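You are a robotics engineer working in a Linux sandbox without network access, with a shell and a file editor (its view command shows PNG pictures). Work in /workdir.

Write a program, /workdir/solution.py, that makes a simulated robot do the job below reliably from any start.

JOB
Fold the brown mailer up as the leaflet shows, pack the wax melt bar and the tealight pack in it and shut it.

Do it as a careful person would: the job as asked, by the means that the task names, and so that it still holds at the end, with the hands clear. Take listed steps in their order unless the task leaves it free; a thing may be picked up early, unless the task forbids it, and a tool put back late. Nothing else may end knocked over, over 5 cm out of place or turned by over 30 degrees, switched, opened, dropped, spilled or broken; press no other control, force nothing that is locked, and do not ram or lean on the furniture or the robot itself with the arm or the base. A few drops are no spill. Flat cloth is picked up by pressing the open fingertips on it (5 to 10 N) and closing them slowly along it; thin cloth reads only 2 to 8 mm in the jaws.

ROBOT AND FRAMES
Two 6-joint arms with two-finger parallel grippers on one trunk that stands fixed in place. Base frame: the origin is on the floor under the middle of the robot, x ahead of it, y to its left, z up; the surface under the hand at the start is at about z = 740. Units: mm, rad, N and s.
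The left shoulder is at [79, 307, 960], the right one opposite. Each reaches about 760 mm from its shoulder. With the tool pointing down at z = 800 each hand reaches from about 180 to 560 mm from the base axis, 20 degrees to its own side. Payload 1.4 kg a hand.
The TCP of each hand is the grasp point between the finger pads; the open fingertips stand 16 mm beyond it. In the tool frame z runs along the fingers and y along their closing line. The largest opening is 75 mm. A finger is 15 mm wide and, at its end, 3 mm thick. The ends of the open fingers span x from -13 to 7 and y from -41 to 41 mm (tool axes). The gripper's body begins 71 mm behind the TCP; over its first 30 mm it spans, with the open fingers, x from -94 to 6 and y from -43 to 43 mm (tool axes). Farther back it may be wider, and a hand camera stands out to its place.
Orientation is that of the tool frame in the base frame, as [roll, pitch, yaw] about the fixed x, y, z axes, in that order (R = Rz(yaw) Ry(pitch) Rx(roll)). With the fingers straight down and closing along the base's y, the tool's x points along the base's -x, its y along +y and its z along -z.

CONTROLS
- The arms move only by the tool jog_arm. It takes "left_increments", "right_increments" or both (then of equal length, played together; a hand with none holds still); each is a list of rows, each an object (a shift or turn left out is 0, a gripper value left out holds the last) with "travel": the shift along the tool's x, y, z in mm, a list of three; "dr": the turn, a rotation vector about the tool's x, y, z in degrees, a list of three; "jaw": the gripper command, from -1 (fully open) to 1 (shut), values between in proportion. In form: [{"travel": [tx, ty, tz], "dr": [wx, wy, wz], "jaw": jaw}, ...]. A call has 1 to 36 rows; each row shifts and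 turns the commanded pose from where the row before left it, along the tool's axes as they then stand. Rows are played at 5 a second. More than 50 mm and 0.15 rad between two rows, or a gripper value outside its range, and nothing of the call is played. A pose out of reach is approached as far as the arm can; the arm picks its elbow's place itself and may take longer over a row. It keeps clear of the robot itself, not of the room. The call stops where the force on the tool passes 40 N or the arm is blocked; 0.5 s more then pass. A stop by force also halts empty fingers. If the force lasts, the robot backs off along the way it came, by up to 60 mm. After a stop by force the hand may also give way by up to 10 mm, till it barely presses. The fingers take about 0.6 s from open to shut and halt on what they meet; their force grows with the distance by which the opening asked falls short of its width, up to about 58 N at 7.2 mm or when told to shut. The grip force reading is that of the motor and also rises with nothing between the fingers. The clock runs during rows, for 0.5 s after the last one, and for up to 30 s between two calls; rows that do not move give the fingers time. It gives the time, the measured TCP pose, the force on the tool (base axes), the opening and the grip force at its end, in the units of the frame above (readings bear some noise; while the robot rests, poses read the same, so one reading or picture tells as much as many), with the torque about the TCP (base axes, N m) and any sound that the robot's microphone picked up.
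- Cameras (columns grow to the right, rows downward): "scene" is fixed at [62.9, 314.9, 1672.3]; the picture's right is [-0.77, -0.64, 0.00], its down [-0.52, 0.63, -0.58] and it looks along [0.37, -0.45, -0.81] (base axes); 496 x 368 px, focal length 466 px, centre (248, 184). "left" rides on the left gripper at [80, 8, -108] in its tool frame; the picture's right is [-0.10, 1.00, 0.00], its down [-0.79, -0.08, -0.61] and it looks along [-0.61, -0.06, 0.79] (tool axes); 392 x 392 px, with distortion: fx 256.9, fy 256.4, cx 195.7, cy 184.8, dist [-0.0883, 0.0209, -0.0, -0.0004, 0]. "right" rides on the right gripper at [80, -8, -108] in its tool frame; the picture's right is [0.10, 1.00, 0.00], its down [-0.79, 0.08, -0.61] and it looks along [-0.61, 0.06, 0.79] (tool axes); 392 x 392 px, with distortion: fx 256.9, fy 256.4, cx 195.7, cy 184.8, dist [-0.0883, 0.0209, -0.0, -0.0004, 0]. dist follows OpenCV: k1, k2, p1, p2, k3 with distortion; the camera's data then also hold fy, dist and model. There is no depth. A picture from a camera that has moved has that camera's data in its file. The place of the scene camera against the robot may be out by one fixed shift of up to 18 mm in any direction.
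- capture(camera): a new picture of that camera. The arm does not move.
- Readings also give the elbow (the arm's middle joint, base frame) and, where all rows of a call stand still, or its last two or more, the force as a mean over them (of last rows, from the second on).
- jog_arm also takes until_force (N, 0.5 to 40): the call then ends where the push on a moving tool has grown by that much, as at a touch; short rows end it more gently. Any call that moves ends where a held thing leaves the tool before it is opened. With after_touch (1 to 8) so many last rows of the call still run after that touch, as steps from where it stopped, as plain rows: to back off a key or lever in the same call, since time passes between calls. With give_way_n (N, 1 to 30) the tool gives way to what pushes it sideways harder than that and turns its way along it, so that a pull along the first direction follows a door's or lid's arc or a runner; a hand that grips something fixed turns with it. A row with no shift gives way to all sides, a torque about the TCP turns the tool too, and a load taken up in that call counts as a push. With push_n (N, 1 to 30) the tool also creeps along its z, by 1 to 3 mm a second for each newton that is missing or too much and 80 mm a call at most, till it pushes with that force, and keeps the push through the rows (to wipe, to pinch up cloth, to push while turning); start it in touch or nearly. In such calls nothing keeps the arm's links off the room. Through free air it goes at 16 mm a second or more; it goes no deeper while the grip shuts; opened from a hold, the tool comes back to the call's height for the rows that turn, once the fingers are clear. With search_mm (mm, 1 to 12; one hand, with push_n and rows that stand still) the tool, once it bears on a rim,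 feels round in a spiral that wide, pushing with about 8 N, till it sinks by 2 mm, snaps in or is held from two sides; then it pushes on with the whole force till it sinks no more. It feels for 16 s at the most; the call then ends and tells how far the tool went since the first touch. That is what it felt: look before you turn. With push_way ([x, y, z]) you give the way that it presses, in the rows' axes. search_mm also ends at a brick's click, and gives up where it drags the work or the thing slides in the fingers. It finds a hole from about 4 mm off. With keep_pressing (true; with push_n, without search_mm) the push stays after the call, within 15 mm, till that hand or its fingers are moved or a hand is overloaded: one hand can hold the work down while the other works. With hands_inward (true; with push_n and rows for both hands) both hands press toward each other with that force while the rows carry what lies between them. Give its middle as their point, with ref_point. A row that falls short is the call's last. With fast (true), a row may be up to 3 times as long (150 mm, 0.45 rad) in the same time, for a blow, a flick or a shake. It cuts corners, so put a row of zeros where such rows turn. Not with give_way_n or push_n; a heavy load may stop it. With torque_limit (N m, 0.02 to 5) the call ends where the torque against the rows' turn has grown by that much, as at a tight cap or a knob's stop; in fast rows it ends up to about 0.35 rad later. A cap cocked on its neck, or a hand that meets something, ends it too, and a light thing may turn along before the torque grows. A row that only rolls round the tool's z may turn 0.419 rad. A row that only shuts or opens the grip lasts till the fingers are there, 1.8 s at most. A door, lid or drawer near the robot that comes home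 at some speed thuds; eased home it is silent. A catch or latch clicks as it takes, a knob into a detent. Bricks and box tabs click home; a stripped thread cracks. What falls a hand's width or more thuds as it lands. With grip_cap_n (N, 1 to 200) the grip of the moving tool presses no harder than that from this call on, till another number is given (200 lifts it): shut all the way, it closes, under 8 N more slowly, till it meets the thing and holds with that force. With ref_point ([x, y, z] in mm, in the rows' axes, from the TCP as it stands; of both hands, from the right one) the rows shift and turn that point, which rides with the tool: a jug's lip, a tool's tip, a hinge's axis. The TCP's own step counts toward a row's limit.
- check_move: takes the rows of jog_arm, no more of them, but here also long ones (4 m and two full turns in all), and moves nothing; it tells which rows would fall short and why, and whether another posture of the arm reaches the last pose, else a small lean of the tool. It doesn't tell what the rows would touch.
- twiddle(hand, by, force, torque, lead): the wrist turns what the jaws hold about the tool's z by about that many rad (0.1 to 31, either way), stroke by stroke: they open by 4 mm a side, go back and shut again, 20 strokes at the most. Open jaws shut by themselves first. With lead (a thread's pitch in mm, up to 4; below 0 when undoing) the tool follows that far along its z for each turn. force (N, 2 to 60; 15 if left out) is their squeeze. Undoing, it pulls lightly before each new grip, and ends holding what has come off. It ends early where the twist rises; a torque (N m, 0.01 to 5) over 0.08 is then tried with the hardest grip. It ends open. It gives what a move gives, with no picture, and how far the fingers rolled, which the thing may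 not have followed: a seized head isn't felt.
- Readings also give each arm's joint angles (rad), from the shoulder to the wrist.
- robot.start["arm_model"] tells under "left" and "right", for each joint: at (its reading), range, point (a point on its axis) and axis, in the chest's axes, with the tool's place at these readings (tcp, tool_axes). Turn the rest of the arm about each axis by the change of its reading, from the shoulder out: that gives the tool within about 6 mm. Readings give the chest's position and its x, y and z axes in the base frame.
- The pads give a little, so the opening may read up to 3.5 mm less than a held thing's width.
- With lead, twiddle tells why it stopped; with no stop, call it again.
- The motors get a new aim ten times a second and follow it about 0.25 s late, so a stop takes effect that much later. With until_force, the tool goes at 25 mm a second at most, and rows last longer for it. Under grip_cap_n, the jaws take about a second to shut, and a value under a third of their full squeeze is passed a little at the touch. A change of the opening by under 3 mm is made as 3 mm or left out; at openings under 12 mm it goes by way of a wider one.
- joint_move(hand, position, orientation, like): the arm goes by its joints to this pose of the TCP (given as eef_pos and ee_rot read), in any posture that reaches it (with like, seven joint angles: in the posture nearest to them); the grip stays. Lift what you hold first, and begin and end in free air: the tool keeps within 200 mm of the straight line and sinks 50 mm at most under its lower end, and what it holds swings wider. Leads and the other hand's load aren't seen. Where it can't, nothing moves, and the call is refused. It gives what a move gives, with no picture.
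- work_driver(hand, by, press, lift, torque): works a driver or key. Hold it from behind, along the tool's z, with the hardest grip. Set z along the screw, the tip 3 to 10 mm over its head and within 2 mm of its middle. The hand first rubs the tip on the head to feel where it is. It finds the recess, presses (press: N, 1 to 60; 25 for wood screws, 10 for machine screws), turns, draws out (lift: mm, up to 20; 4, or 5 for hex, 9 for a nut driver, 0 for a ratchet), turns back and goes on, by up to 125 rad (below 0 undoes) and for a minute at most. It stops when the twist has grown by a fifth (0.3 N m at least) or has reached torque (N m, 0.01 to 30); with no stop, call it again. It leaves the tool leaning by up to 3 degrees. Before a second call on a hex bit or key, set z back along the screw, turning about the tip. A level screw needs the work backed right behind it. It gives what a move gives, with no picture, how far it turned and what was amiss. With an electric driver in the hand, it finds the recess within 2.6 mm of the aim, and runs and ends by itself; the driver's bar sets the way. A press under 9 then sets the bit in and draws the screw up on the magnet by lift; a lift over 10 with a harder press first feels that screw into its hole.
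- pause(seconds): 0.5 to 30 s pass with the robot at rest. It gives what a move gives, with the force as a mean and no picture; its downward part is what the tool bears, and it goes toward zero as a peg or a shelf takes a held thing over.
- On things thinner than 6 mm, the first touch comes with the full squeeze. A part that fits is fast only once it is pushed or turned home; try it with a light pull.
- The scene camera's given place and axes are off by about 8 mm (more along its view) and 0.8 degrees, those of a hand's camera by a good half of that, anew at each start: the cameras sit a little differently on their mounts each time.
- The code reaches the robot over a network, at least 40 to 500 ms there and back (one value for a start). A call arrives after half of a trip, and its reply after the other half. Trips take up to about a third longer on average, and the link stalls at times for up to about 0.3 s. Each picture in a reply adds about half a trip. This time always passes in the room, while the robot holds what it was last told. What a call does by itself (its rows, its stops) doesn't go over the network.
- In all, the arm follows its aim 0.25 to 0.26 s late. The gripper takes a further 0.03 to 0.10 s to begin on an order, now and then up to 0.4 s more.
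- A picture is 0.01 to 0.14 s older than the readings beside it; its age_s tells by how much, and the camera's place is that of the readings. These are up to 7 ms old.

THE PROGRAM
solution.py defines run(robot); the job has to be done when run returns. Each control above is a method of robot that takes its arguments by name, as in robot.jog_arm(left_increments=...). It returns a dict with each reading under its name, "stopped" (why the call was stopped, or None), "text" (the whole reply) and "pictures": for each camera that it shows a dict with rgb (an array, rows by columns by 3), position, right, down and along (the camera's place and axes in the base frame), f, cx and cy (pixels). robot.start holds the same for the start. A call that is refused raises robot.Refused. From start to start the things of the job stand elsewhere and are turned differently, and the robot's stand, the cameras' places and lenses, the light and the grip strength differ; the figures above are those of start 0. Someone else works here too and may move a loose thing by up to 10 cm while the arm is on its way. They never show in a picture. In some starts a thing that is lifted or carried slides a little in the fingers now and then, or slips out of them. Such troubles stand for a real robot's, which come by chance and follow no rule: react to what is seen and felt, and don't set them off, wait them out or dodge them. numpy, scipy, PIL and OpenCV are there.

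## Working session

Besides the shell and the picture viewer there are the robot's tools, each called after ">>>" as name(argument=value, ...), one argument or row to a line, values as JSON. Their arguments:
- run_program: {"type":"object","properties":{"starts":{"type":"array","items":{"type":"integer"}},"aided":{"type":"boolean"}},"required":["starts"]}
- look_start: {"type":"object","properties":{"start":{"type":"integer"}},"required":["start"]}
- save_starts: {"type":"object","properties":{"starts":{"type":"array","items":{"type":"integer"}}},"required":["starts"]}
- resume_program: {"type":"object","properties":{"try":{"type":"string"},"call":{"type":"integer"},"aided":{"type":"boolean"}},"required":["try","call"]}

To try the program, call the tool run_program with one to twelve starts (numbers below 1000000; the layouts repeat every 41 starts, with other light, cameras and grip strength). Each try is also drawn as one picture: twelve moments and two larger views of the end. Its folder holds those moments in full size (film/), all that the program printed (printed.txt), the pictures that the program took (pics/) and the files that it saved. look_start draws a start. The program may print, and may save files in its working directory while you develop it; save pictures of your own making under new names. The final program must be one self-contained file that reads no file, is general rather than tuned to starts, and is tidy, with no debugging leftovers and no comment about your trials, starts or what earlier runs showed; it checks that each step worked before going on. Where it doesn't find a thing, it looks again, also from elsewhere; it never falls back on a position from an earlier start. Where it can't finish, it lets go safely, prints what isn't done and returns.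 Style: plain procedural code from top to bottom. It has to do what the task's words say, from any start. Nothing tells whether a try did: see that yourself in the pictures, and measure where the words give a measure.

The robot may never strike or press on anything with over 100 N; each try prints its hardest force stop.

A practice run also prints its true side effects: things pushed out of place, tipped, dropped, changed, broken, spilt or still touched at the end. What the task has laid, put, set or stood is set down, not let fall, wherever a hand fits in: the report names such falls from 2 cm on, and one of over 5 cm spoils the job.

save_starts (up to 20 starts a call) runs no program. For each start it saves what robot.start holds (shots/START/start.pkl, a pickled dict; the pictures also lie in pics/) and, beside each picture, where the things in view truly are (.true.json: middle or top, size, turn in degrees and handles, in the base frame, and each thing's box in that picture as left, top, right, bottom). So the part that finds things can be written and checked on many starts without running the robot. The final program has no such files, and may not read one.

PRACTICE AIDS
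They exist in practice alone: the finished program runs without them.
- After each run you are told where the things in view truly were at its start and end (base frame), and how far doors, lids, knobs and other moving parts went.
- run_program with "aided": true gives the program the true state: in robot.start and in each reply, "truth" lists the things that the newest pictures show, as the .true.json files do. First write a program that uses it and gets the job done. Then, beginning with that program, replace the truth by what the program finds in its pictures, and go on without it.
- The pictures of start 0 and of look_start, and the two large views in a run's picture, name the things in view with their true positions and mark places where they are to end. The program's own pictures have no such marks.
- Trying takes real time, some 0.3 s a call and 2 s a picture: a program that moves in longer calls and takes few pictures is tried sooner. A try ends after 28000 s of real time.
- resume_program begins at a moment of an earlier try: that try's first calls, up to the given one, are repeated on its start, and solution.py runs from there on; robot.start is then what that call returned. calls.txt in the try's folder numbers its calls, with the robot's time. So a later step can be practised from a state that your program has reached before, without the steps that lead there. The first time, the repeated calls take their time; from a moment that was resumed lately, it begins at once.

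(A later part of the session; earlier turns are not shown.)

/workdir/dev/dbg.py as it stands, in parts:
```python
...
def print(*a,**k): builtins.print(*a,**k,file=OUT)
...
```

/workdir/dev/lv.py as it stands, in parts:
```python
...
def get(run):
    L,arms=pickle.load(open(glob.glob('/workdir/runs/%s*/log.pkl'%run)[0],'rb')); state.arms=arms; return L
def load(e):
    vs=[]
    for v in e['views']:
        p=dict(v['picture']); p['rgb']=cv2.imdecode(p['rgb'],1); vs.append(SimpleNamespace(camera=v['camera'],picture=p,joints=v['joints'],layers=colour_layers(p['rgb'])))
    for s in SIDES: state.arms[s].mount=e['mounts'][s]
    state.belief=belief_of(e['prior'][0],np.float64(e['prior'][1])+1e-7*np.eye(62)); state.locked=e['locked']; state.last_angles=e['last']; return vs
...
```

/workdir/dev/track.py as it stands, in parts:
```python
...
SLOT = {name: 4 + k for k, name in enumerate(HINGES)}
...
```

```bash
cd /workdir/dev; cat final.py dbg.py loop.py lv.py mk.py ed.py strip.py B X; ls ../runs | tail -15
```

```text
def carry_out(step):
    for attempt in range(4):
        try:
            if attempt:
                recover()
            step()
            return True
        except (Trouble, state.robot.Refused) as trouble:
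            print(f"{step.__name__}: {trouble}")
    return False


def run(robot):
    set_up(robot)
    start_tracking()
    remaining = list(STEPS)
    while remaining and carry_out(remaining[0]):
        remaining.pop(0)
    for side in SIDES:
        if state.arms[side].grip in ITEMS:
            with suppress(Trouble, robot.Refused):
                withdraw(side)
                put_back(side)
    with suppress(Trouble, robot.Refused):
        stand_clear()
    if remaining:
        print("Not done: " + ", ".join(step.__name__.replace("_", " ") for step in remaining))
    else:
        print("The mailer is folded, packed and shut.")

# ---- development helpers
import pickle, time, base64, io, sys, builtins
OUT=io.StringIO()
def print(*a,**k): builtins.print(*a,**k,file=OUT)
np.set_printoptions(precision=1,suppress=True,linewidth=200)
STRICT=False; VERBOSE=False; RESUME=None; PEEK=True
SEEN={}; MARKS={}; LAST={}; LOG=[]
def short(n):
    n=n.replace('brown mailer ','')
    return {'front wall':'front','back wall':'back','tuck flap':'flap'}.get(n,n.replace('wall top','top').replace(' wall',''))
class Counter:
    def __init__(s,robot,n): s.robot,s.n,s.start,s.Refused=robot,n,robot.start,robot.Refused
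    def __getattr__(s,name):
        def call(**k):
            r=getattr(s.robot,name)(**k); s.n+=1
            for t in r.get('truth',[]): SEEN[short(t['name'])]=dict(t,call=s.n)
            for l in r.get('text','').splitlines():
                if any(w in l.lower() for w in ('sound','click','heard','thud')): print('SOUND',l)
            return r
        return call
def begin(robot):
    if RESUME is None:
        set_up(robot); state.robot=Counter(robot,0); start_tracking()
        for t in robot.start.get('truth',[]): SEEN[short(t['name'])]=dict(t,call=0)
        return None
    name,n,saved,seen=pickle.loads(base64.b64decode(RESUME))
    state.__dict__.update(saved); state.robot=Counter(robot,n); SEEN.update(seen)
    return {'crease_wings':'fold_wings'}.get(name,name)
def mark(name):
    saved={k:v for k,v in state.__dict__.items() if k not in('robot','views')}
    saved['reply']={k:v for k,v in state.reply.items() if k not in('pictures','truth')}
    MARKS[name]=pickle.dumps((name,state.robot.n,saved,SEEN)); pickle.dump(MARKS,open('marks.pkl','wb'))
def true_box():
    t=SEEN['brown mailer']; return frame(about(EZ,t['yaw']),[t['centre'][0],t['centre'][1],740.])
def angles():
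    ab=lambda n:''.join(w[0] for w in n.split()) if ' ' in n else n
    new={n:t['now'] for n,t in sorted(SEEN.items()) if 'now' in t and abs(t['now']-LAST.get(n,0))>1.9}; LAST.update(new)
    return ' '.join(f"{ab(n)}={v:.0f}" for n,v in new.items())
def pose_text():
    m=SEEN['brown mailer']; return '[%.0f %.0f y%.0f%s]'%(*m['centre'][:2],m['yaw'],' t%d'%m['tilt'] if m['tilt'] else '')
def say(tag): print(' ',tag,pose_text(),angles())
def show(side,tag=''):
    B=state.box; t=invert(B)@tip(side); g=invert(B)@goal(side)
    print(f"{tag} {side[0]} goal",g[:3,3],'err',t[:3,3]-g[:3,3],'felt',B[:3,:3].T@felt(side),pose_text(),angles())
def peek(tag):
    if PEEK and 'truth' in state.robot.start: say('  .'+tag)
def cap(c):
    return state.robot.capture(camera=c)['pictures'][c]
ab=lambda n:''.join(w[0] for w in n.split()) if ' ' in n else n
def report(views,b):
    m=b.mean; text='  L%d c%d q%.2f%s'%(len(LOG),state.robot.n,quality(b),'*'*(len(views)>2))
    if 'truth' in state.robot.start:
        t=SEEN['brown mailer']; d=(*(m[:2]-t['centre'][:2]),wrap(m[2]-t['yaw']))
        bad=' '.join('%s~%.0f'%(ab(n),m[SLOT[n]]+m[3]*(n=='back')) for n in HINGES if n in SEEN and SEEN[n]['call']>state.robot.n-3 and abs(m[SLOT[n]]+m[3]*(n=='back')-SEEN[n]['now'])>6)
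        print(text,pose_text(),angles(),*(['| d[%.0f %.0f %.0f]'%d] if max(abs(d[0]),abs(d[1]),2*abs(d[2]))>6 else []),*(['|',bad] if bad else []))
    else:
        new={n:m[SLOT[n]] for n in HINGES if abs(m[SLOT[n]]-LAST.get(n,0))>4}; LAST.update(new)
        print(text,'[%.0f %.0f y%.0f]'%tuple(m[:3]),' '.join('%s=%.0f'%(ab(n),v) for n,v in new.items()))
    vs=[]
    for v in views:
        p=dict(v.picture); p['rgb']=cv2.imencode('.png',np.ascontiguousarray(p['rgb']))[1]; vs.append(dict(camera=v.camera,picture=p,joints=getattr(v,'joints',None)))
    LOG.append(dict(step=state.step,call=state.robot.n,views=vs,seen=dict(SEEN),prior=(state.belief.mean,np.float32(state.belief.spread)),mean=m,locked=set(state.locked),last=dict(state.last_angles),mounts={s:state.arms[s].mount for s in SIDES}))
def report_item(name):
    p=state.items[name]; t=SEEN.get(name)
    print('  item',p[:2,3],round(heading(p)),*(('d',p[:2,3]-t['centre'][:2],round((heading(p)-t['yaw']+90)%180-90)) if t else ()))
def felt(side):
    """Force of the fingertips on the work, from the give of the joints."""
    arm = state.arms[side]
    q = read_joints(side)
    order = inverse(side, arm.aim, q, margin=-0.05)[0]
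    torque = STIFFNESS * (order - q - sag(side, q))
    doubt = STIFFNESS * LAG
    jacobian = forward(side, q)[1][:3].T / 1000
    return np.linalg.lstsq(jacobian / doubt[:, None], torque / doubt, rcond=None)[0]


TRIES=3
def run(robot):
    name=begin(robot); names=[s.__name__ for s in STEPS]; state.views=getattr(state,'views',[]); brief=[]
    try:
        for s in STEPS[names.index(name) if name in names else 0:]:
            for attempt in range(TRIES):
                try:
                    state.step=s.__name__
                    if attempt: mark('re%d_'%attempt+s.__name__); recover()
                    mark(s.__name__+(str(attempt+1) if attempt else '')); print(s.__name__,'%.0f c%d'%(state.reply['time_s'],state.robot.n)); s(); break
                except (Trouble,robot.Refused) as t:
                    print('TROUBLE',t); brief.append('%s: %s'%(s.__name__,str(t)[:70]))
            else: mark('trouble'); break
        else: mark('end'); stand_clear(); brief.append('END')
    finally:
        if LOG: pickle.dump((LOG,dict(state.arms)),open('log.pkl','wb'))
        open('dev.txt','w').write(OUT.getvalue()); sys.stdout.write('\n'.join(brief)+'\n')
exec(open('/workdir/dev/pv.py').read())
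for f in ('see.py','track.py'): exec(open('/workdir/dev/'+f).read())
def report(*a): pass
def get(run):
    L,arms=pickle.load(open(glob.glob('/workdir/runs/%s*/log.pkl'%run)[0],'rb')); state.arms=arms; return L
def load(e):
    vs=[]
    for v in e['views']:
        p=dict(v['picture']); p['rgb']=cv2.imdecode(p['rgb'],1); vs.append(SimpleNamespace(camera=v['camera'],picture=p,joints=v['joints'],layers=colour_layers(p['rgb'])))
    for s in SIDES: state.arms[s].mount=e['mounts'][s]
    state.belief=belief_of(e['prior'][0],np.float64(e['prior'][1])+1e-7*np.eye(62)); state.locked=e['locked']; state.last_angles=e['last']; return vs
def draw(view,values,s=1):
    e=edges_in_view(view.picture,invert(camera_pose(view,values))@panel_poses(values)); im=view.picture['rgb'][:,:,::-1].copy()
    for p,k in zip(e.spot,e.kind): cv2.circle(im,(int(p[0]+.5),int(p[1]+.5)),1,((0,255,0),(255,0,0),(255,0,255))[k],-1)
    im=im if view.camera!='scene' else im[:,52:444]
    return cv2.resize(im,None,fx=s,fy=s,interpolation=cv2.INTER_AREA)
if __name__=='__main__':
    L=get(sys.argv[1]); ims=[]
    for k in sys.argv[2:]:
        e=L[int(k)]
        ims+=[label(draw(v,e['mean'],.8),'%s %s'%(k,v.camera)) for v in load(e)[:2]]
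    sheet(ims,4)
import sys,pickle,glob,numpy as np
np.set_printoptions(precision=2,suppress=True,linewidth=200)
m=pickle.load(open(glob.glob('/workdir/runs/%s*/marks.pkl'%sys.argv[1])[0],'rb'))
for k in sys.argv[2:]:
    n,c,s,seen=pickle.loads(m[k]); r=s['reply']; print(k,c,r['stopped'] and r['stopped'][:60])
    for a in('left','right'): print(' ',a,*[r[a+x] for x in('_eef_pos','_force','_joint angles','_opening','_elbow')],'err',np.degrees(s['arms'][a].error[:6]).round(1),s['arms'][a].error[6:].round(0))
class Edit:
    def __init__(e,f): e.f=f; e.s=open('/workdir/dev/'+f).read()
    def rep(e,a,b):
        assert e.s.count(a)>=1,a
        e.s=e.s.replace(a,b)
    def between(e,a,b,new):
        i=e.s.index(a); j=e.s.index(b,i) if b else len(e.s)
        e.s=e.s[:i]+new+e.s[j:]
    def save(e): open('/workdir/dev/'+e.f,'w').write(e.s)
import re
text=''.join(open('/workdir/dev/'+f).read() for f in ('motion.py','model.py','see.py','track.py','job.py'))
out=[]
for line in text.split('\n'):
    s=line.strip()
    if re.match(r"(peek|show|report|report_item|print)\(",s) or "print('IK'" in s: continue
    out.append(line)
text='\n'.join(out).replace("q, miss, lean = inverse(side, blend(start, point.pose, share), arm.goal, arm.error)","q = inverse(side, blend(start, point.pose, share), arm.goal, arm.error)[0]")
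head='"""Fold the mailer, pack the tealight pack and the wax melt bar in it, and shut it."""\n'
open('/workdir/solution.py','w').write(head+text+open('/workdir/dev/final.py').read())
compile(open('/workdir/solution.py').read(),'s','exec')
#!/bin/bash
cd /workdir/dev; ./b.sh "$@" motion.py model.py see.py track.py dbg.py job.py loop.py; python3 -m pyflakes ../solution.py 2>/dev/null | head; python3 -c "compile(open('../solution.py').read(),'s','exec')"
#!/bin/bash
cd /workdir/dev; ./b.sh -r "$1" "$2" motion.py model.py see.py track.py dbg.py job.py exp.py loop.py; python3 -c "compile(open('../solution.py').read(),'s','exec')"
098_start12
099_start12
100_start12
101_start1
101_start15
101_start20
101_start22
101_start26
101_start28
101_start30
101_start32
101_start35
101_start41
101_start5
101_start8
```

```bash
cd /workdir/runs; for s in 26 8 1; do echo "=== $s"; sed -n '/^pack_tealights/,$p' 101_start$s/dev.txt | cut -c1-230; done
```

```text
=== 26
pack_tealights 650 c260
  item [ 396. -358.] 90 d [4. 6.] 2
  L29 c270 q0.43 [396 -22 y-91] 
  slip 0.78 [10.1 -1.1]
down r goal [3.4 0.  9. ] err [-1.7  2.5  3. ] felt [-0.4  0.5 -6.2] [396 -22 y-91] front=89
  packed 0.95 [-9.6  4.2]
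pack_wax 693 c275
  item [384. 210.] 84 d [-7.  1.] 0
  L30 c285 q0.60 [396 -22 y-91] 
  slip 0.68 [-5.8  3.6]
down l goal [-7.7  0.  28. ] err [0.6 1.1 1.5] felt [ 0.8  0.5 -5.1] [396 -22 y-91] 
  packed 0.99 [8.  2.5]
fold_wings 730 c290
  L31 c292 q0.65 [396 -22 y-91] 
  L32 c296 q0.43 [396 -22 y-91] 
  L33 c304 q0.62 [403 -27 y-91] back=90 llw=100 rlw=58 | d[5 7 -0]
    .clamped [402 -27 y-92] rlw=166
  L34 c311 q0.51 [404 -22 y-93] llw=58
    .clamped [404 -22 y-93] flap=55 llw=163 lid=-32
  L35 c318 q0.61 [404 -22 y-93] rlw=99
    .forward [404 -22 y-93] llw=172 lid=60
  L36 c326 q0.29* [413 -29 y-89] lid=26 | llw~162
  L37 c330 q0.37 [417 -31 y-90] llw=104
shut_lid 837 c330
  L38 c333 q0.67 [417 -31 y-90] 
  L39 c337 q0.57 [400 -32 y-91] 
  L40 c341 q0.63 [403 -30 y-91] flap=107 lid=42
 r goal [  0.2 -11.7 109. ] err [-2.   4.   3.8] felt [ 0.3  2.3 -0.8] [403 -30 y-91] 
 l goal [-2.1 57.7 41.8] err [3.3 1.4 7.3] felt [ 0.7 -1.7 -0.3] [403 -30 y-91] 
  L41 c344 q0.65 [400 -30 y-91] flap=115
 r goal [ -0.2  -4.3 105.4] err [-1.8  1.9  4. ] felt [-0.4  5.6 -4.3] [400 -30 y-91] 
 l goal [-3.7 58.4 41.4] err [ 2.8 -0.6 -4.7] felt [-2.1 -5.   1. ] [400 -30 y-91] 
  L42 c347 q0.48 [400 -30 y-91] lid=71
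 r goal [  2.  -20.2  74.5] err [-2.3  2.5  1.8] felt [1.4 3.  2. ] [400 -30 y-91] 
 l goal [-4.2 58.9 39.5] err [ 2.4 -0.5 -3.9] felt [-1.8 -4.8  0.8] [400 -30 y-91] 
    .tucked [398 -29 y-91] flap=103
  L43 c351 q0.68 [397 -30 y-92] 
    .pressed [397 -30 y-92] flap=98 llw=106 lid=80
  L44 c356 q0.52 [397 -30 y-92] llw=103 | lid~86 flap~89
IK left miss 8 lean 18 [0.09, 1.12, 0.42, 1.5, 0.81, 0.03]
IK left miss 9 lean 12 [0.07, 1.05, 0.42, 1.5, 1.0, 0.01]
=== 8
pack_tealights 516 c252
  item [ 428. -266.] 93 d [ 1. -1.] 1
  L29 c262 q0.43 [400 3 y-90] 
  slip 0.79 [7.6 0.3]
down r goal [5.9 0.  9. ] err [-1.2  2.   4.6] felt [-1.1  1.2 -6.8] [400 3 y-90] 
  packed 0.94 [-9.7  1.7]
pack_wax 550 c267
  item [460. 402.] 93 d [ 6. -1.] 0
  L30 c277 q0.53 [400 3 y-90] 
  slip 0.72 [-3.6  1.4]
down l goal [-9.9  0.  28. ] err [ 0.4 -0.1  3.1] felt [-0.   0.2 -4.4] [400 3 y-90] 
  packed 0.97 [0.5 0.9]
fold_wings 581 c282
  L31 c284 q0.61 [400 3 y-90] 
  L32 c288 q0.44 [400 3 y-90] 
  L33 c296 q0.67 [402 0 y-87 t1] llw=97 rlw=58 | d[8 2 -2]
    .clamped [406 -2 y-86 t1] flap=40 lid=-39 rlw=168
  L34 c303 q0.53 [407 5 y-89] llw=56 lid=-36
    .clamped [404 -5 y-84] llw=158 rlw=170
  L35 c310 q0.46 [410 -12 y-80 t1] rlw=101 | d[6 8 -1] | rlw~94
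IK right miss 0 lean 12 [0.01, 0.98, 0.78, 1.5, 0.61, -1.19]
    .forward [416 -17 y-82] llw=172 lid=57
  L36 c317 q0.34 [421 -14 y-80] lid=23 | llw~151 rlw~95
  L37 c321 q0.43 [424 -20 y-81] llw=103 | d[3 7 -0] | rlw~94
shut_lid 661 c321
  L38 c325 q0.48* [424 -20 y-81]  | d[-10 7 -0] | rlw~94
IK right miss 0 lean 15 [0.51, 0.91, 0.77, 1.5, 0.85, -1.04]
  L39 c330 q0.19* [362 -36 y-62] back=91 flap=42 | d[-7 2 -1]
IK right miss 0 lean 14 [0.6, 0.79, 1.06, 1.5, 0.99, -1.35]
  L40 c335 q0.33* [383 -25 y-62] flap=80 lid=50 | d[15 -11 -0] | llw~97
 r goal [-19.  -33.8 107.5] err [0.4 7.3 5.4] felt [-0.3  2.2 -1.9] [383 -25 y-62] 
 l goal [-4.2 61.3 37.8] err [ 5.3 -2.9 19.5] felt [-0.5 -1.7 -1.3] [383 -25 y-62] 
  L41 c338 q0.53 [393 -29 y-60] flap=113 lid=42 | d[9 -3 -1]
 r goal [  1.9 -13.6 108.6] err [-6.9  8.1  7.2] felt [ 1.1  4.2 -3. ] [393 -29 y-60] 
 l goal [-1.3 56.6 35. ] err [4.1 1.1 8.5] felt [-0.2 -2.4 -1.7] [393 -29 y-60] 
  L42 c341 q0.59 [397 -33 y-59] flap=115 lid=76 | d[8 0 -0]
 r goal [ -3.  -23.2  72.5] err [ 0.3  2.2 -0.4] felt [ 0.1  5.4 -1.9] [397 -33 y-59] 
 l goal [-3.9 54.8 34.2] err [4.6 2.5 8.7] felt [-0.1 -2.6 -1.8] [397 -33 y-59] 
    .tucked [398 -33 y-58] flap=100
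  L43 c345 q0.71 [398 -33 y-58]  | d[8 0 -1]
    .pressed [398 -33 y-58] llw=107 lid=79
  L44 c350 q0.50 [398 -33 y-58]  | d[6 2 -0] | lid~87 flap~87 llw~98
IK right miss 0 lean 12 [0.41, 0.36, 1.2, 1.5, 1.06, -1.68]
=== 1
pack_tealights 590 c267
  item [ 454. -416.] 48 d [2. 2.] -1
  L30 c277 q0.49 [411 -62 y-89]  | lt~81 li~99
  slip 0.76 [ 6.7 -0. ]
down r goal [6.8 0.  9. ] err [ 4.  -3.1  2.4] felt [-0.8  0.8 -5. ] [412 -62 y-89] 
  packed 0.89 [-4.2  0.1]
pack_wax 628 c282
  item [414. 166.] 72 d [ 1. -4.] 0
  L31 c292 q0.62 [412 -62 y-89] flap=57 lbe=89 | lt~80 li~100
  slip 0.76 [11.1  1.7]
down l goal [-24.6   0.   28. ] err [-0.8  2.6  2. ] felt [ 1.2  0.5 -5.7] [412 -62 y-89] 
  packed 0.96 [-11.    5.3]
fold_wings 663 c297
  L32 c299 q0.65 [412 -62 y-89]  | lt~80 li~100
  L33 c303 q0.51 [412 -62 y-89]  | lt~80 li~100
  L34 c311 q0.67 [408 -50 y-90] llw=100 rlw=57 | lt~80 li~100
    .clamped [408 -52 y-91] rlw=165
  L35 c318 q0.54 [410 -47 y-92] llw=57 | lt~80 li~100
    .clamped [412 -49 y-92] llw=162 lid=-31
  L36 c325 q0.64 [414 -53 y-91] rlw=100 | lt~80 li~100
    .forward [421 -57 y-89] back=91 llw=172 lid=60
  L37 c332 q0.34 [426 -59 y-88] lid=26 | lt~80 li~100 llw~162
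  L38 c336 q0.46 [432 -64 y-91] llw=104 lid=29 | lt~80 li~100
shut_lid 749 c336
  L39 c339 q0.66 [432 -64 y-91]  | lt~79 li~100
IK left miss 0 lean 12 [0.4, 1.49, 0.42, 0.91, 0.64, 0.55]
  L40 c343 q0.64 [406 -64 y-92]  | lt~79 li~100
  L41 c347 q0.66 [406 -64 y-92] flap=107 lid=46 | lt~80 li~100
 r goal [ -3.4  -8.1 108.9] err [ 4.1 -2.  -1. ] felt [ 0.2  1.9 -0.7] [406 -64 y-92] 
 l goal [-1.8 56.9 44.1] err [1.6 2.6 8.3] felt [ 0.1 -2.7  0.2] [406 -64 y-92] 
  L42 c350 q0.68 [406 -64 y-92] flap=115 | lt~80 li~100
 r goal [ -0.5  -7.2 107. ] err [ 1.8  1.7 -0.3] felt [-0.9  5.  -6.6] [406 -64 y-92] 
 l goal [-2.6 56.9 44.5] err [2.2 2.4 8. ] felt [-0.8 -3.6  0.6] [406 -64 y-92] 
  L43 c353 q0.52 [406 -64 y-92] llw=102 lid=65 | lt~80 li~100
 r goal [  3.7 -19.8  74. ] err [0.6 1.3 5.4] felt [-0.7  5.2 -2.8] [406 -64 y-92] 
 l goal [-2.5 57.5 43.6] err [1.8 2.6 7.2] felt [-0.7 -3.7  0.6] [406 -64 y-92] 
  L44 c356 q0.56 [407 -63 y-92]  | lt~80 li~100
 r goal [  0.  -19.   74.7] err [3.3 1.3 2.4] felt [-0.5  4.3 -6.5] [407 -63 y-92] 
 l goal [-4.1 56.4 43.3] err [2.1 4.1 7. ] felt [-1.  -4.1  0.6] [407 -63 y-92] 
    .tucked [410 -61 y-92] flap=104 llw=97 lid=67
  L45 c360 q0.31 [400 -63 y-94] flap=71 lid=42 | lid~80 flap~98 lt~80 li~100
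    .pressed [390 -61 y-91] flap=68 lid=78
IK left miss 0 lean 7 [0.44, 1.48, 0.42, 1.06, 0.63, 0.45]
IK left miss 0 lean 9 [0.3, 1.36, 0.42, 1.32, 0.62, 0.26]
  L46 c366 q0.04* [387 -61 y-92] lid=46 | lid~96 flap~88 lt~80 li~100
TROUBLE the mailer is not to be seen as it should be
IK left miss 2 lean 9 [0.1, 1.2, 0.42, 1.5, 0.66, 0.11]
IK left miss 13 lean 14 [0.08, 1.09, 0.42, 1.5, 0.85, 0.09]
  L47 c379 q0.41* [387 -61 y-92]  | lid~94 flap~88 lt~80
shut_lid 824 c379
```

```bash
cd /workdir/runs; cat 101_start41/dev.txt | cut -c1-200 | head -120
```

```text
survey 0 c0
  L0 c4 q0.70* [413 -96 y-75]  | d[-7 -4 -0]
crease_flap 8 c4
  L1 c10 q0.64 [379 -162 y-40]  | d[-6 -8 -1]
  L2 c16 q0.67 [398 -177 y-1]  | d[-7 -6 -0]
  L3 c22 q0.76 [412 -190 y4]  | d[-6 -8 -1]
  L4 c25 q0.71 [412 -190 y4]  | d[-8 -7 -1]
  L5 c45 q0.76 [412 -190 y4] back=7 | d[-10 -8 -1]
    .peak [411 -198 y3 t7] flap=105
  L6 c63 q0.51 [411 -198 y3 t7] flap=58 | d[-8 -5 -1]
start_front_crease 112 c63
    .peak [413 -238 y3 t76] back=21 front=76 lid=5
IK left miss 0 lean 7 [0.78, 1.09, 0.42, 1.29, 1.4, 0.82]
  L7 c75 q0.60 [412 -195 y2 t8] back=8 front=30 lid=-0 | d[-9 -10 -1]
raise_front_wall 140 c75
IK left miss 0 lean 6 [0.83, 1.4, 0.42, 0.98, 1.41, 0.85]
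IK left miss 0 lean 6 [0.83, 1.43, 0.42, 0.95, 1.41, 0.85]
    .peak [412 -196 y2] front=138 lfe=-6 rfe=-6
STOP stopped in row 3 (left hand): the force on the tool passed its limit at 40 N (the readings are from after the stop); the commanded pose is now the mea
TROUBLE a move was stopped: stopped in row 3 (left hand): the force on the tool passed its limit at 40 N (the readings are from after the stop); the commanded pose is now the measured one
IK right miss 0 lean 6 [-0.55, 0.92, 1.18, 1.5, 0.85, -0.71]
IK right miss 0 lean 14 [-0.65, 0.67, 1.18, 1.5, 0.86, -0.6]
  L8 c101 q0.63* [410 -191 y1 t9] front=80 lfe=-1 rfe=-1 | d[-9 -2 -0]
raise_front_wall 182 c101
raise_back_wall 182 c101
  L9 c108 q0.48 [410 -191 y1]  | d[-10 -6 -0]
    .peak [410 -192 y1] back=105 flap=53 lid=-6
  L10 c120 q0.53 [410 -192 y1] back=54 lid=-1 | d[-8 -9 -0]
turn_mailer 243 c120
  L11 c124 q0.44 [410 -192 y1]  | d[-8 -7 -0]
  L12 c133 q0.55 [406 -127 y-62] back=51 | d[-8 -4 -1]
fold_right_ears 269 c133
  L13 c136 q0.54 [406 -127 y-62]  | d[-8 -4 -1]
  L14 c142 q0.65 [422 -114 y-89]  | d[-11 -4 -0]
    .peak [422 -114 y-89] rfe=165
  L15 c148 q0.61 [422 -114 y-89] rfe=97 | d[-10 -5 -0]
    .peak [422 -114 y-89] back=44 front=82 rbe=130
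  L16 c154 q0.62 [422 -114 y-89] rbe=76 | d[-10 -4 0]
fold_left_ears 321 c155
  L17 c158 q0.35 [422 -114 y-89] 
  L18 c165 q0.55 [423 -113 y-89]  | d[-1 -6 0]
    .peak [424 -114 y-89] lfe=136
  L19 c171 q0.57 [424 -114 y-89] lfe=79 | d[-2 -7 -0]
    .peak [425 -115 y-90] lbe=141
  L20 c177 q0.60 [425 -115 y-90] lbe=83 | d[-2 -6 0]
raise_left_side 375 c177
    .tipped [425 -122 y-90 t7] ro=7
  L21 c185 q0.54 [423 -120 y-91] front=85 lo=46 ro=1
  L22 c193 q0.57 [390 -53 y-89] front=81 lo=43
close_left_side 402 c193
  L23 c196 q0.54 [390 -53 y-89] 
  L24 c201 q0.55 [392 -57 y-91] back=88 rbe=89
  L25 c204 q0.60 [392 -57 y-90]  | d[-6 -1 -1]
    .lid back [395 -56 y-91] llw=30 lid=-66
  L26 c213 q0.56 [394 -57 y-90] llw=14 lid=-36 | d[-7 -4 -1]
    .rolled [393 -58 y-89] front=79 lbe=89 lfe=89 li=82 lo=89 lt=73
    .rocked 0 [394 -58 y-90] li=117 lt=63
    .rocked 13 [394 -58 y-90] 
    .rocked 16 [394 -58 y-89] 
pressed l goal [-79.6  -4.   60. ] err [17.7 -1.9  5.3] felt [ -0.2   2.9 -23.6] [394 -58 y-89] front=82 lbe=87 lfe=120 li=83 lo=63 lt=34
pressed l goal [-76.6  -4.   60. ] err [25.1 -2.3  0.9] felt [ -1.8   1.9 -19.9] [394 -58 y-89] front=92 lfe=145 lo=73 lt=31
pressed l goal [-82.1  -4.   60. ] err [11.6 -3.3  5. ] felt [  0.2   3.5 -25.5] [394 -58 y-89] front=85 lfe=106 lo=58 lt=36
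TROUBLE the left side wall does not click home
  L27 c257 q0.30* [393 -57 y-89] back=50 front=81 lbe=83 lfe=82 li=70 lo=51 lid=-34 rbe=76 | d[-6 -0 -1] | lfe~90 lo~15 lt~80 li~98 rbe~85
close_left_side 534 c257
  L28 c261 q0.37* [393 -57 y-89]  | d[-7 -3 -0] | lfe~89 li~99 rbe~89
  L29 c266 q0.32 [399 -59 y-92] back=86 rbe=87 | d[-11 -2 0] | lfe~89 li~100
    .rolled [399 -61 y-91] front=91 lfe=157 li=116 lo=84 lt=-6
    .rocked 0 [400 -60 y-92] front=85 lfe=91 li=113 lo=80 lt=4
    .rocked 13 [399 -60 y-92] front=88 lfe=102 lo=82 lt=8
    .rocked 16 [399 -60 y-91 t1] lfe=90 li=115 lo=80
pressed l goal [-54.8  -4.   60. ] err [-16.  -13.2 -35.7] felt [-1.2 -3.5 -6.4] [394 -42 y-89 t1] front=91 lfe=119 li=124 lo=90 lt=-4
pressed l goal [-51.8  -4.   60. ] err [-21.4 -22.  -45.4] felt [-1.4 -3.4 -3.2] [390 -46 y-87 t3] front=86 lfe=89 li=143 rbe=90 ro=3
pressed l goal [-57.3  -4.   60. ] err [-28.5 -20.8 -42.4] felt [-0.3 -3.4 -4.6] [390 -33 y-88 t4] rbe=86
TROUBLE the left side wall does not click home
  L30 c310 q0.01* [347 28 y-91 t29] back=50 front=81 li=86 lo=48 lt=8 rbe=61 ro=10 | d[56 9 -178] | front~89 back~74 lbe~89 lo~90 lt~81 li~99 rbe~88 ro~58 rt~21
TROUBLE the mailer is not to be seen as it should be
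```

```bash
cd /workdir/dev; cat > items.py <<'E'
import sys,pickle,glob,numpy as np
np.set_printoptions(precision=1,suppress=True,linewidth=200)
for d in sorted(glob.glob('/workdir/runs/%s_*'%sys.argv[1])):
    try: m=pickle.load(open(d+'/marks.pkl','rb'))
    except Exception: continue
    out=[d.split('_')[-1]]
    for k in ('pack_wax','fold_wings','shut_lid'):
        if k not in m: continue
        n,c,s,seen=pickle.loads(m[k]); b=seen['brown mailer']; a=np.radians(b['yaw']); R=np.array([[np.cos(a),-np.sin(a)],[np.sin(a),np.cos(a)]])
        for it in ('tealight pack','wax melt bar'):
            if it not in seen: continue
            t=seen[it]; p=R.T@(np.array(t['centre'][:2])-b['centre'][:2])
            if abs(p[0])<80 and c-t['call']<12: out.append('%s %s %s z%.0f y%.0f'%(k[:6],it[:3],p,t['centre'][2]-740,(t['yaw']-b['yaw']+90)%180-90))
    print(' | '.join(out))
    print('    ',[l.strip() for l in open(d+'/dev.txt') if l.strip().startswith(('slip','packed'))])
E
python3 items.py 101
```

```text
start1 | pack_w tea [ 6.  -2.1] z12 y0 | fold_w tea [ 6.  -2.1] z12 y0 | fold_w wax [-18.9   3.3] z31 y1 | shut_l tea [ 6.1 -6.9] z12 y-1 | shut_l wax [-18.   -2.3] z31 y0
     ['slip 0.76 [ 6.7 -0. ]', 'packed 0.89 [-4.2  0.1]', 'slip 0.76 [11.1  1.7]', 'packed 0.96 [-11.    5.3]']
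start15 | pack_w tea [3.  0.9] z12 y-1 | fold_w tea [3.  0.9] z12 y-1 | fold_w wax [-6.   1.1] z31 y1 | shut_l tea [ 2. -5.] z12 y-1 | shut_l wax [-6. -5.] z31 y0
     ['slip 0.83 [ 5.7 -0.4]', 'packed 0.92 [-4.2  0.2]', 'slip 0.74 [-4.1 -0.5]', 'packed 0.97 [0.3 1.5]']
start20 | pack_w tea [ 3. -2.] z12 y0 | fold_w tea [ 3. -2.] z12 y0 | fold_w wax [-2.  4.] z31 y1 | shut_l tea [ 2.2 -9. ] z12 y-1 | shut_l wax [-2.9 -4.1] z31 y-1
     ['slip 0.76 [ 4.9 -1.5]', 'packed 0.92 [-7.2 -2.3]', 'slip 0.63 [-4.1  0.9]', 'packed 0.97 [6.3 5.6]']
start22 | pack_w tea [ 1. -2.] z12 y-1 | fold_w tea [ 1. -2.] z12 y-1 | fold_w wax [-1.  0.] z31 y1 | shut_l tea [-0.5 -6. ] z12 y-1 | shut_l wax [-2.3 -3.8] z31 y0
     ['slip 0.82 [8.4 0.1]', 'packed 0.95 [-5.1 -2.2]', 'slip 0.81 [-5.   1.7]', 'packed 0.98 [5.4 0.5]']
start26 | pack_w tea [-3.   1.9] z12 y-1 | fold_w tea [-3.   1.9] z12 y-1 | fold_w wax [-2.  1.] z31 y1 | shut_l wax [-2. -4.] z31 y0
     ['slip 0.78 [10.1 -1.1]', 'packed 0.95 [-9.6  4.2]', 'slip 0.68 [-5.8  3.6]', 'packed 0.99 [8.  2.5]']
start28 | pack_w tea [2.1 2.9] z12 y0 | fold_w tea [2.1 2.9] z12 y0 | fold_w wax [-2.9  2.1] z31 y1 | shut_l tea [ 0.6 -5.1] z12 y-1 | shut_l wax [-3.4 -5.8] z31 y0
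     ['slip 0.73 [ 3.7 -0.8]', 'packed 0.96 [-5.8  5.3]', 'slip 0.64 [-6.1  0.3]', 'packed 0.98 [5.  2.8]']
start30 | pack_w tea [ 2. -3.] z12 y-1 | fold_w tea [ 2. -3.] z12 y-1 | fold_w wax [-10.  -1.] z31 y1 | shut_l tea [ 1.5 -9.1] z12 y-2 | shut_l wax [-9.5 -8.5] z31 y1
     ['slip 0.74 [4.3 1.5]', 'packed 0.92 [-1.6 -2.7]', 'slip 0.77 [-0.2 -0.4]', 'packed 0.98 [-2.2  0.9]']
start32 | pack_w tea [-2.1  5. ] z12 y-1 | fold_w tea [-2.1  5. ] z12 y-1 | fold_w wax [-6.   1.9] z31 y1 | shut_l tea [-3.1 -0.8] z12 y-1 | shut_l wax [-6.3 -4.6] z31 y1
     ['slip 0.77 [ 9.3 -1.3]', 'packed 0.82 [-12.5   3.4]', 'slip 0.74 [-0.6 -1.2]', 'packed 0.98 [3.2 2.7]']
start35 | pack_w tea [ 1. -1.] z12 y1 | fold_w tea [ 1. -1.] z12 y1 | fold_w wax [-5.   0.1] z31 y1 | shut_l tea [ 0.9 -5. ] z12 y0 | shut_l wax [-4.1 -5.9] z31 y0
     ['slip 0.82 [1.2 0.6]', 'packed 0.94 [-6.1 -0.8]', 'packed 0.0 [330.2  82.1]', 'slip 0.64 [-1.7 -0.1]', 'packed 0.97 [4.3 2.9]']
start41
     []
start5 | pack_w tea [ 2.  -0.1] z12 y-1 | fold_w tea [ 2.  -0.1] z12 y-1 | fold_w wax [-9.9  2.3] z31 y1 | shut_l tea [ 1.9 -7. ] z12 y-1 | shut_l wax [-9.1 -5.8] z31 y0
     ['slip 0.74 [ 2.5 -2.2]', 'packed 0.68 [-6.3  1.2]', 'slip 0.66 [ 3.9 -0. ]', 'packed 0.98 [-2.2  3.4]']
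start8 | pack_w tea [-2.  3.] z12 y-1 | fold_w tea [-2.  3.] z12 y-1 | fold_w wax [-5.  1.] z31 y0 | shut_l tea [-3.2 -7.6] z12 y-2 | shut_l wax [-5.5 -9.3] z31 y0
     ['slip 0.79 [7.6 0.3]', 'packed 0.94 [-9.7  1.7]', 'slip 0.72 [-3.6  1.4]', 'packed 0.97 [0.5 0.9]']
```

```bash
cd /workdir/runs; for s in 20 22; do echo "=== $s"; grep -n -B6 -A8 -E "STOP|TROUBLE" 101_start$s/dev.txt | cut -c1-190; done
```

```text
=== 20
88-IK right miss 0 lean 0 [0.17, 1.13, 0.97, 1.13, 0.24, -0.88]
89-IK right miss 0 lean 0 [0.17, 1.13, 0.97, 1.13, 0.24, -0.88]
90-    .clamped [409 1 y-94 t1] llw=166
91-  L36 c321 q0.55 [409 1 y-94 t1] lid=-33 rlw=96 | flap~62 lt~81 li~99
92-    .forward [409 1 y-94 t1] back=91 llw=172 lid=61
93-  L37 c329 q0.15* [421 -8 y-89 t1] lid=25 | d[-2 -8 -0] | flap~61 lt~80 li~100
94:TROUBLE the mailer is not to be seen as it should be
95-IK right miss 1 lean 18 [-0.35, 0.63, 1.11, 1.5, 0.54, -1.1]
96-  L38 c342 q0.53* [426 -11 y-91] llw=104 lid=22 | lt~81 li~99 llw~163
97-fold_wings 763 c342
98-shut_lid 763 c342
99-  L39 c346 q0.29* [426 -11 y-91]  | lt~81 li~99 llw~163
100:STOP stopped in row 6 (left hand): the force on the tool passed its limit at 43 N (the readings are from after the stop); the commanded pose is now the mea
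101:TROUBLE a move was stopped: stopped in row 6 (left hand): the force on the tool passed its limit at 43 N (the readings are from after the stop); the commanded pose is now the measured on
102-IK left miss 0 lean 7 [0.08, 1.38, 0.42, 1.44, 0.69, -0.02]
103:STOP stopped in row 8 (left hand): the force on the tool passed its limit at 40 N (the readings are from after the stop); the commanded pose is now the mea
104-  L40 c359 q0.58* [412 -12 y-85]  | lt~81 li~99
105-shut_lid 806 c359
106-  L41 c362 q0.46 [412 -12 y-85]  | lt~81 li~99
107-  L42 c366 q0.52 [412 -12 y-85]  | lt~81 li~99
108-  L43 c370 q0.64 [412 -12 y-85] flap=111 lid=42 | lt~81 li~99
109- r goal [ -3.9  -9.1 108.6] err [2.2 3.1 3.1] felt [-0.2  2.  -1.3] [412 -12 y-85] 
110- l goal [ 1.4 62.5 50.3] err [ 0.2 -1.8 -3. ] felt [ 0.9 -2.  -0.4] [412 -12 y-85] 
111-  L44 c373 q0.66 [412 -12 y-85] flap=115 | lt~81 li~99
=== 22
1-survey 0 c0
2-  L0 c4 q0.71* [454 -30 y-113] 
3-crease_flap 7 c4
4:STOP left hand out of reach, approached as far as the arm can: row 12 (row 12: the arm would meet the robot's body; short by 3.0 mm and 0.0 rad)
5:STOP left hand out of reach, approached as far as the arm can: row 1 (row 1: the arm would meet the robot's body; short by 34.0 mm and 0.105 rad)
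6:STOP left hand out of reach, approached as far as the arm can: row 1 (row 1: the arm would meet the robot's body; short by 35.0 mm and 0.122 rad)
7:STOP left hand out of reach, approached as far as the arm can: row 1 (row 1: the arm would meet the robot's body; short by 37.0 mm and 0.122 rad)
8-  L1 c15 q0.69 [336 -15 y-65]  | d[10 -1 -0]
9:STOP stopped in row 12 (left hand): the force on the tool passed its limit at 40 N (the readings are from after the stop); the commanded pose is now the me
10-  L2 c23 q0.55 [386 -68 y-22] 
11-  L3 c29 q0.61 [404 -68 y6] 
12-  L4 c32 q0.68 [404 -68 y6] 
13-  L5 c52 q0.76 [404 -68 y6] back=7
14-    .peak [405 -66 y5 t7] flap=115
15-  L6 c70 q0.69 [406 -67 y5] flap=65
16-start_front_crease 117 c70
17-    .peak [409 -105 y5 t76] back=22 front=76 lid=5
18-  L7 c82 q0.62 [405 -63 y5 t7] back=8 front=30 lid=-0 | front~-12
19:TROUBLE the front panel does not stay folded
20-IK left miss 0 lean 6 [0.52, 0.57, 0.83, 1.5, 1.37, 0.65]
21-IK right miss 0 lean 7 [-0.41, 0.68, 1.17, 1.5, 0.84, -0.39]
22-  L8 c95 q0.56* [405 -63 y5 t7]  | front~18
23-start_front_crease 161 c95
24-    .peak [407 -74 y6 t9] front=41
25-  L9 c107 q0.57 [403 -49 y8 t10] back=10 front=39
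26-raise_front_wall 218 c107
27-    .peak [403 -50 y8] front=143 lfe=-17 rfe=-17
```

```bash
cd /workdir/runs; for d in 101_start*; do echo "== $d"; sed -n '/^raise_front_wall/,/^pack_tealights/p' $d/dev.txt | grep -E "front=|rolled|rocked|SOUND|pressed|TROUBLE" | sed -E 's/\[[^]]*\]//g; s/\|.*//; s/ +/ /g; s/L[0-9]+ c[0-9]+ q[0-9.*]+//' | tr '\n' ';' | cut -c1-900; echo; done
```

```text
== 101_start1
 .peak front=142 lfe=-14 rfe=-14;  front=83 lfe=-1 rfe=-1; .rolled lfe=90 li=72 lo=90 lt=83 rbe=93; .rocked 0 li=110 lt=70; .rocked 13 li=104 lt=76; .rocked 16 li=101 lt=79;SOUND heard: click;pressed l goal err felt li=91 lt=88;  front=88 rbe=82 ; .rolled rbe=90 rfe=90 ri=55 ro=90 rt=99; .rocked 0 ri=105 rt=75;SOUND heard: click; .rocked 13 ri=100 rt=80;

== 101_start15
 .peak front=144 lfe=-20 rfe=-20;  front=85 lfe=-7 rfe=-7 ;  back=46 front=82;  front=84 lo=44 ro=1; .rolled lbe=90 lfe=90 li=67 lo=90 lt=89 rbe=92; .rocked 0 li=109 lt=71; .rocked 13 li=105 lt=76; .rocked 16 li=102 lt=78;SOUND heard: click;pressed l goal err felt li=86 lt=94;  front=88 rbe=83 ; .rolled rfe=90 ri=56 ro=90 rt=99; .rocked 0 ri=107 rt=74;SOUND heard: click; .rocked 13 ri=100 rt=80;

== 101_start20
 .peak front=146 lfe=-25 rfe=-25;  front=86 lfe=-10 rfe=-10 ;  back=52 front=83 ;  front=85; .rolled lfe=90 li=65 lo=90 lt=91 rbe=93; .rocked 0 li=108 lt=72; .rocked 13 li=105 lt=75; .rocked 16 lt=77;SOUND heard: click;pressed l goal err felt front=88 li=86 lt=94; .rolled rbe=90 ri=55 ro=90 rt=99; .rocked 0 ri=107 rt=73;SOUND heard: click; .rocked 13 ri=100 rt=80;

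== 101_start22
 .peak front=143 lfe=-17 rfe=-17;  front=84 lfe=-5 rfe=-5;  back=47 front=82;  front=84 lo=41; .rolled lbe=90 lfe=90 li=67 lo=90 lt=89 rbe=90; .rocked 0 li=107 lt=73; .rocked 13 li=102 lt=78;SOUND heard: click; .rocked 16 front=87; .rolled rbe=90 rfe=90 ri=53 ro=90 rt=99; .rocked 0 ri=108 rt=72; .rocked 13 ri=102 rt=79;SOUND heard: click; .rocked 16 ri=99 rt=81;

== 101_start26
 .peak front=143 lfe=-17 lo=0 rfe=-17 ro=0;  front=84 lfe=-5 rfe=-5 ; .rolled lfe=89 li=66 lo=90 lt=90 rbe=93; .rocked 0 li=106 lt=74 rbe=91; .rocked 13 li=103 lt=77;SOUND heard: click; .rocked 16 front=87 li=100 lt=80; .rolled ri=53 ro=90 rt=99; .rocked 0 ri=107 rt=74; .rocked 13 ri=102 rt=78;SOUND heard: click; .rocked 16 ri=99 rt=82;

== 101_start28
 .peak front=143 lfe=-18 rfe=-18;  front=84 lfe=-6 rfe=-6 ; .rolled lbe=90 lfe=90 li=69 lo=90 lt=88 rbe=94; .rocked 0 li=107 lt=73; .rocked 13 li=104 lt=76; .rocked 16 li=102 lt=78;SOUND heard: click;pressed l goal err felt li=88 lt=92;  front=88 rbe=84 ; .rolled rfe=90 ri=53 ro=90 rt=99; .rocked 0 ri=106 rt=74; .rocked 13 ri=101 rt=79;SOUND heard: click; .rocked 16 ri=99 rt=81;

== 101_start30
 .peak front=142 lfe=-15 rfe=-15;  front=84 lfe=-2 rfe=-2;  front=82;  front=84; .rolled lbe=90 lfe=90 li=66 lo=90 lt=90 rbe=91; .rocked 0 li=109 lt=71; .rocked 13 li=107 lt=73; .rocked 16 li=103 lt=77;SOUND heard: click;pressed l goal err felt li=86 lt=94;  front=88 rbe=79 ; .rolled rfe=90 ri=54 ro=90 rt=99; .rocked 0 ri=108 rt=72;SOUND heard: click; .rocked 13 ri=100 rt=80;

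== 101_start32
 .peak front=141 lfe=-13 rfe=-13;  front=83 lfe=-1 rfe=-1 ; .rolled lbe=90 lfe=90 li=66 lo=90 lt=88 rbe=91; .rocked 0 li=108 lt=72; .rocked 13 li=106 lt=74;SOUND heard: click; .rocked 16 front=88 li=100 lt=80; .rolled rbe=90 rfe=90 ri=54 ro=90 rt=99; .rocked 0 ri=108 rt=72; .rocked 13 ri=101 rt=79;SOUND heard: click; .rocked 16 ri=98 rt=82;

== 101_start35
 .peak front=142 lfe=-17 lo=-0 rfe=-17 ro=0;  front=84 lfe=-4 rfe=-4;  back=51 front=81;  front=84; .rolled lbe=90 lfe=90 li=64 lo=90 lt=91 rbe=92; .rocked 0 li=108 lt=72;SOUND heard: click; .rocked 13 front=88 li=100 lt=80; .rolled rfe=90 ri=54 ro=90 rt=99; .rocked 0 ri=107 rt=73; .rocked 13 ri=102 rt=78;SOUND heard: click; .rocked 16 ri=98 rt=82;

== 101_start41
 .peak front=138 lfe=-6 rfe=-6;TROUBLE a move was stopped: stopped in row 3 (left hand): the force on the tool passed its limit at 40 N (the readings are from after the stop); the commanded pose is now the measured one;  front=80 lfe=-1 rfe=-1 ; .peak back=44 front=82 rbe=130;  front=85 lo=46 ro=1;  front=81 lo=43; .rolled front=79 lbe=89 lfe=89 li=82 lo=89 lt=73; .rocked 0 li=117 lt=63; .rocked 13 ; .rocked 16 ;pressed l goal err felt front=82 lbe=87 lfe=120 li=83 lo=63 lt=34;pressed l goal err felt front=92 lfe=145 lo=73 lt=31;pressed l goal err felt front=85 lfe=106 lo=58 lt=36;TROUBLE the left side wall does not click home;  back=50 front=81 lbe=83 lfe=82 li=70 lo=51 lid=-34 rbe=76 ; .rolled front=91 lfe=157 li=116 lo=84 lt=-6; .rocked 0 front=85 lfe=91 li=113 lo=80 lt=4; .rocked 13 front=88 lfe=102 lo=82 lt=8; .rocked 16 lfe=90 li=115 lo=80;pressed l goal err felt front=91 lfe=119 l

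== 101_start5
 .peak front=141 lfe=-13 rfe=-13;  front=83 lfe=-1 rfe=-1 ; .rolled lbe=90 lfe=90 li=70 lo=90 lt=87 rbe=91; .rocked 0 li=108 lt=72; .rocked 13 li=103 lt=77; .rocked 16 ;SOUND heard: click;pressed l goal err felt front=88 li=85 lt=94; .rolled rfe=89 ri=58 ro=89 rt=98; .rocked 0 ri=107 rt=73;SOUND heard: click; .rocked 13 ri=101 rt=80;

== 101_start8
 .peak front=146 lfe=-27 lo=0 rfe=-27 ro=0;  front=86 lfe=-11 rfe=-11 ;  front=84; .peak front=86 lfe=148; .rolled lbe=90 lfe=90 li=56 lo=90 lt=97 rbe=91; .rocked 0 li=108 lt=72;SOUND heard: click; .rocked 13 front=88 li=98 lt=82; .rolled rfe=90 ri=54 ro=90 rt=99; .rocked 0 ri=108 rt=72;SOUND heard: click; .rocked 13 ri=100 rt=80;
```

```bash
cd /workdir/runs/101_start41; ls . film; sed -n '74,96p' calls.txt | cut -c1-200; cd ../../dev; python3 mk.py 101_start41 raise_front_wall re1_raise_front_wall; python3 mk.py 101_start20 shut_lid re1_shut_lid
```

```text
.:
calls.txt
dev.txt
film
film.png
log.pkl
marks.pkl
pics
printed.txt
solution.py

film:
00_0s.png
01_31s.png
02_69s.png
03_95s.png
04_124s.png
05_182s.png
06_243s.png
07_329s.png
08_413s.png
09_511s.png
10_668s.png
11_674s.png
74 139.8 s capture
75 139.9 s capture
76 142.8 s jog_arm
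77 144.1 s jog_arm
78 145.7 s jog_arm
79 147.1 s jog_arm
80 149.2 s jog_arm
81 151.5 s jog_arm
82 155.5 s jog_arm
83 159.5 s jog_arm
84 161.4 s jog_arm
85 163.0 s jog_arm
86 164.1 s jog_arm
87 165.3 s jog_arm
88 167.5 s jog_arm
89 168.2 s joint_move
90 169.6 s jog_arm
91 170.8 s jog_arm
92 173.0 s jog_arm
93 173.7 s joint_move
94 175.3 s jog_arm
95 176.1 s jog_arm
96 178.6 s jog_arm
raise_front_wall 75 None
  left [412.1, -132.1, 935.7] [-7.7, 7.1, -1.5] [0.778, 1.077, 0.0, 0.428, 1.244, 1.396, 0.827] 0.0 [239.8, 123.0, 1084.9] err [ 0.3  0.2  0.6  1.1 -0.1  2.7] [-1.  0.  2.]
  right [404.0, -361.5, 836.4] [-6.5, 4.8, 0.8] [-0.414, 0.915, 0.0, 1.293, 1.351, 0.911, -0.606] 0.0 [269.7, -391.7, 1121.0] err [-0.5 -0.1  0.3  0.5 -1.  -0.9] [ 6. -1. -4.]
re1_raise_front_wall 86 stopped in row 3 (left hand): the force on the tool passed i
  left [426.4, -185.9, 779.7] [-3.8, 5.0, 2.5] [0.826, 1.431, 0.0, 0.354, 0.922, 1.41, 0.871] 0.0 [251.0, 92.9, 997.1] err [ 0.3  0.2  0.6  1.1 -0.1  2.7] [-1.  0.  2.]
  right [399.8, -303.2, 786.4] [-0.3, 0.2, 0.0] [-0.328, 0.967, 0.0, 1.492, 1.093, 0.75, -0.525] 0.0 [284.9, -377.0, 1110.1] err [-0.5 -0.1  0.3  0.5 -1.  -0.9] [ 6. -1. -4.]
shut_lid 342 None
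  left [323.6, 197.1, 967.4] [5.8, -0.7, 1.1] [0.333, 0.159, 0.0, 1.698, 1.239, 1.581, 0.298] 75.1 [118.1, 280.0, 1221.1] err [-0.9 -0.2  0.8  2.2 -0.9  1.5] [ 8. -1.  2.]
  right [322.2, -193.6, 967.4] [6.4, 1.9, 1.1] [0.291, 0.225, 0.0, 1.635, 1.314, 1.513, 0.389] 74.7 [135.1, -277.0, 1217.0] err [ 1.5 -0.5  0.4 -2.9  2.5 -4.2] [-9. -3.  4.]
re1_shut_lid 347 stopped in row 6 (left hand): the force on the tool passed i
  left [483.6, 34.9, 758.9] [9.5, -2.4, -6.0] [0.284, 1.52, 0.0, 0.476, 1.189, 0.656, 0.152] 0.0 [331.9, 221.1, 974.0] err [-0.9 -0.1  0.8  2.4 -0.7  1.2] [ 9. -1.  2.]
  right [423.5, -27.3, 969.8] [-4.5, -0.9, -2.4] [0.456, 0.857, 0.0, 0.717, 1.515, 0.857, -0.817] 51.8 [257.0, -202.9, 1133.0] err [ 1.4 -0.3  0.5 -2.4  3.1 -4.4] [-9. -4.  3.]
```

```bash
cd /workdir/dev; cat > t8.py <<'E'
import sys; sys.argv=['x']; __name__='m'
exec(open('/workdir/dev/lv.py').read())
for d in sorted(glob.glob('/workdir/runs/101_*')):
    L=get(d.split('/')[-1]+'/../'+d.split('/')[-1]) if 0 else pickle.load(open(d+'/log.pkl','rb'))[0]
    print(d[-7:],' '.join('%s:%.0f/%.0f(t%.0f/%s)'%(e['step'][6:9],e['mean'][SLOT['front']],e['seen']['front']['now'],e['mean'][3],e['seen']['brown mailer']['tilt']) for e in L if e['step'] in('raise_front_wall','raise_back_wall')),
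      '| down', [l.split('err')[1].split('felt')[0].strip() for l in open(d+'/dev.txt') if l.startswith('down')], '| wax y',[round(L[0]['seen'][k]['centre'][1]) for k in ('wax melt bar','tealight pack') if k in L[0]['seen']])
E
python3 t8.py
```

```text
_start1 fro:82/83(t8/8) bac:83/83(t0/0) bac:83/83(t-0/0) | down ['[ 4.  -3.1  2.4]', '[-0.8  2.6  2. ]'] | wax y [173, -410]
start15 fro:83/85(t5/5) bac:84/84(t-0/0) bac:83/84(t-0/0) | down ['[-1.1  0.1  2.4]', '[-1.9  0.3  0. ]'] | wax y [366, -312]
start20 fro:84/86(t9/8) bac:86/85(t0/0) bac:84/85(t0/0) | down ['[ 1.5 -1.9  0.5]', '[-0.1  3.1  2.8]'] | wax y [264, -384]
start22 fro:82/84(t9/9) bac:84/84(t0/0) bac:83/84(t-0/0) | down ['[ 0.9 -2.2  4. ]', '[ 1.  -0.2  7.7]'] | wax y [361, -310]
start26 fro:82/84(t9/8) bac:84/84(t0/0) bac:84/84(t0/0) | down ['[-1.7  2.5  3. ]', '[0.6 1.1 1.5]'] | wax y [209, -364]
start28 fro:82/84(t9/8) bac:85/84(t0/0) bac:86/84(t-0/0) | down ['[-0.3  3.   0.7]', '[0.4 1.1 0.5]'] | wax y [240, -380]
start30 fro:82/84(t8/8) bac:83/83(t-0/0) bac:82/83(t0/0) | down ['[ 3.1 -2.5  4.7]', '[ 2.6 -1.8  2.7]'] | wax y [330, -328]
start32 fro:82/83(t9/8) bac:83/83(t-0/0) bac:82/83(t0/0) | down ['[-0.9  3.9  1.9]', '[-0.   0.8 -0.2]'] | wax y [240, -366]
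start35 fro:82/84(t8/8) bac:84/84(t-0/0) bac:82/83(t-0/0) | down ['[ 1.6 -0.8  3.8]', '[-1.3 -0.   1. ]'] | wax y [294, -339]
start41 fro:79/80(t7/9) bac:82/81(t-0/0) bac:83/81(t-0/0) | down [] | wax y [176, -420]
_start5 fro:81/83(t9/8) bac:83/83(t-0/0) bac:83/83(t-0/0) | down ['[-1.7  0.4 -1.2]', '[1.9 0.8 2.9]'] | wax y [259, -382]
_start8 fro:84/86(t2/2) bac:86/86(t-0/0) bac:87/86(t-0/0) | down ['[-1.2  2.   4.6]', '[ 0.4 -0.1  3.1]'] | wax y [403, -265]
```

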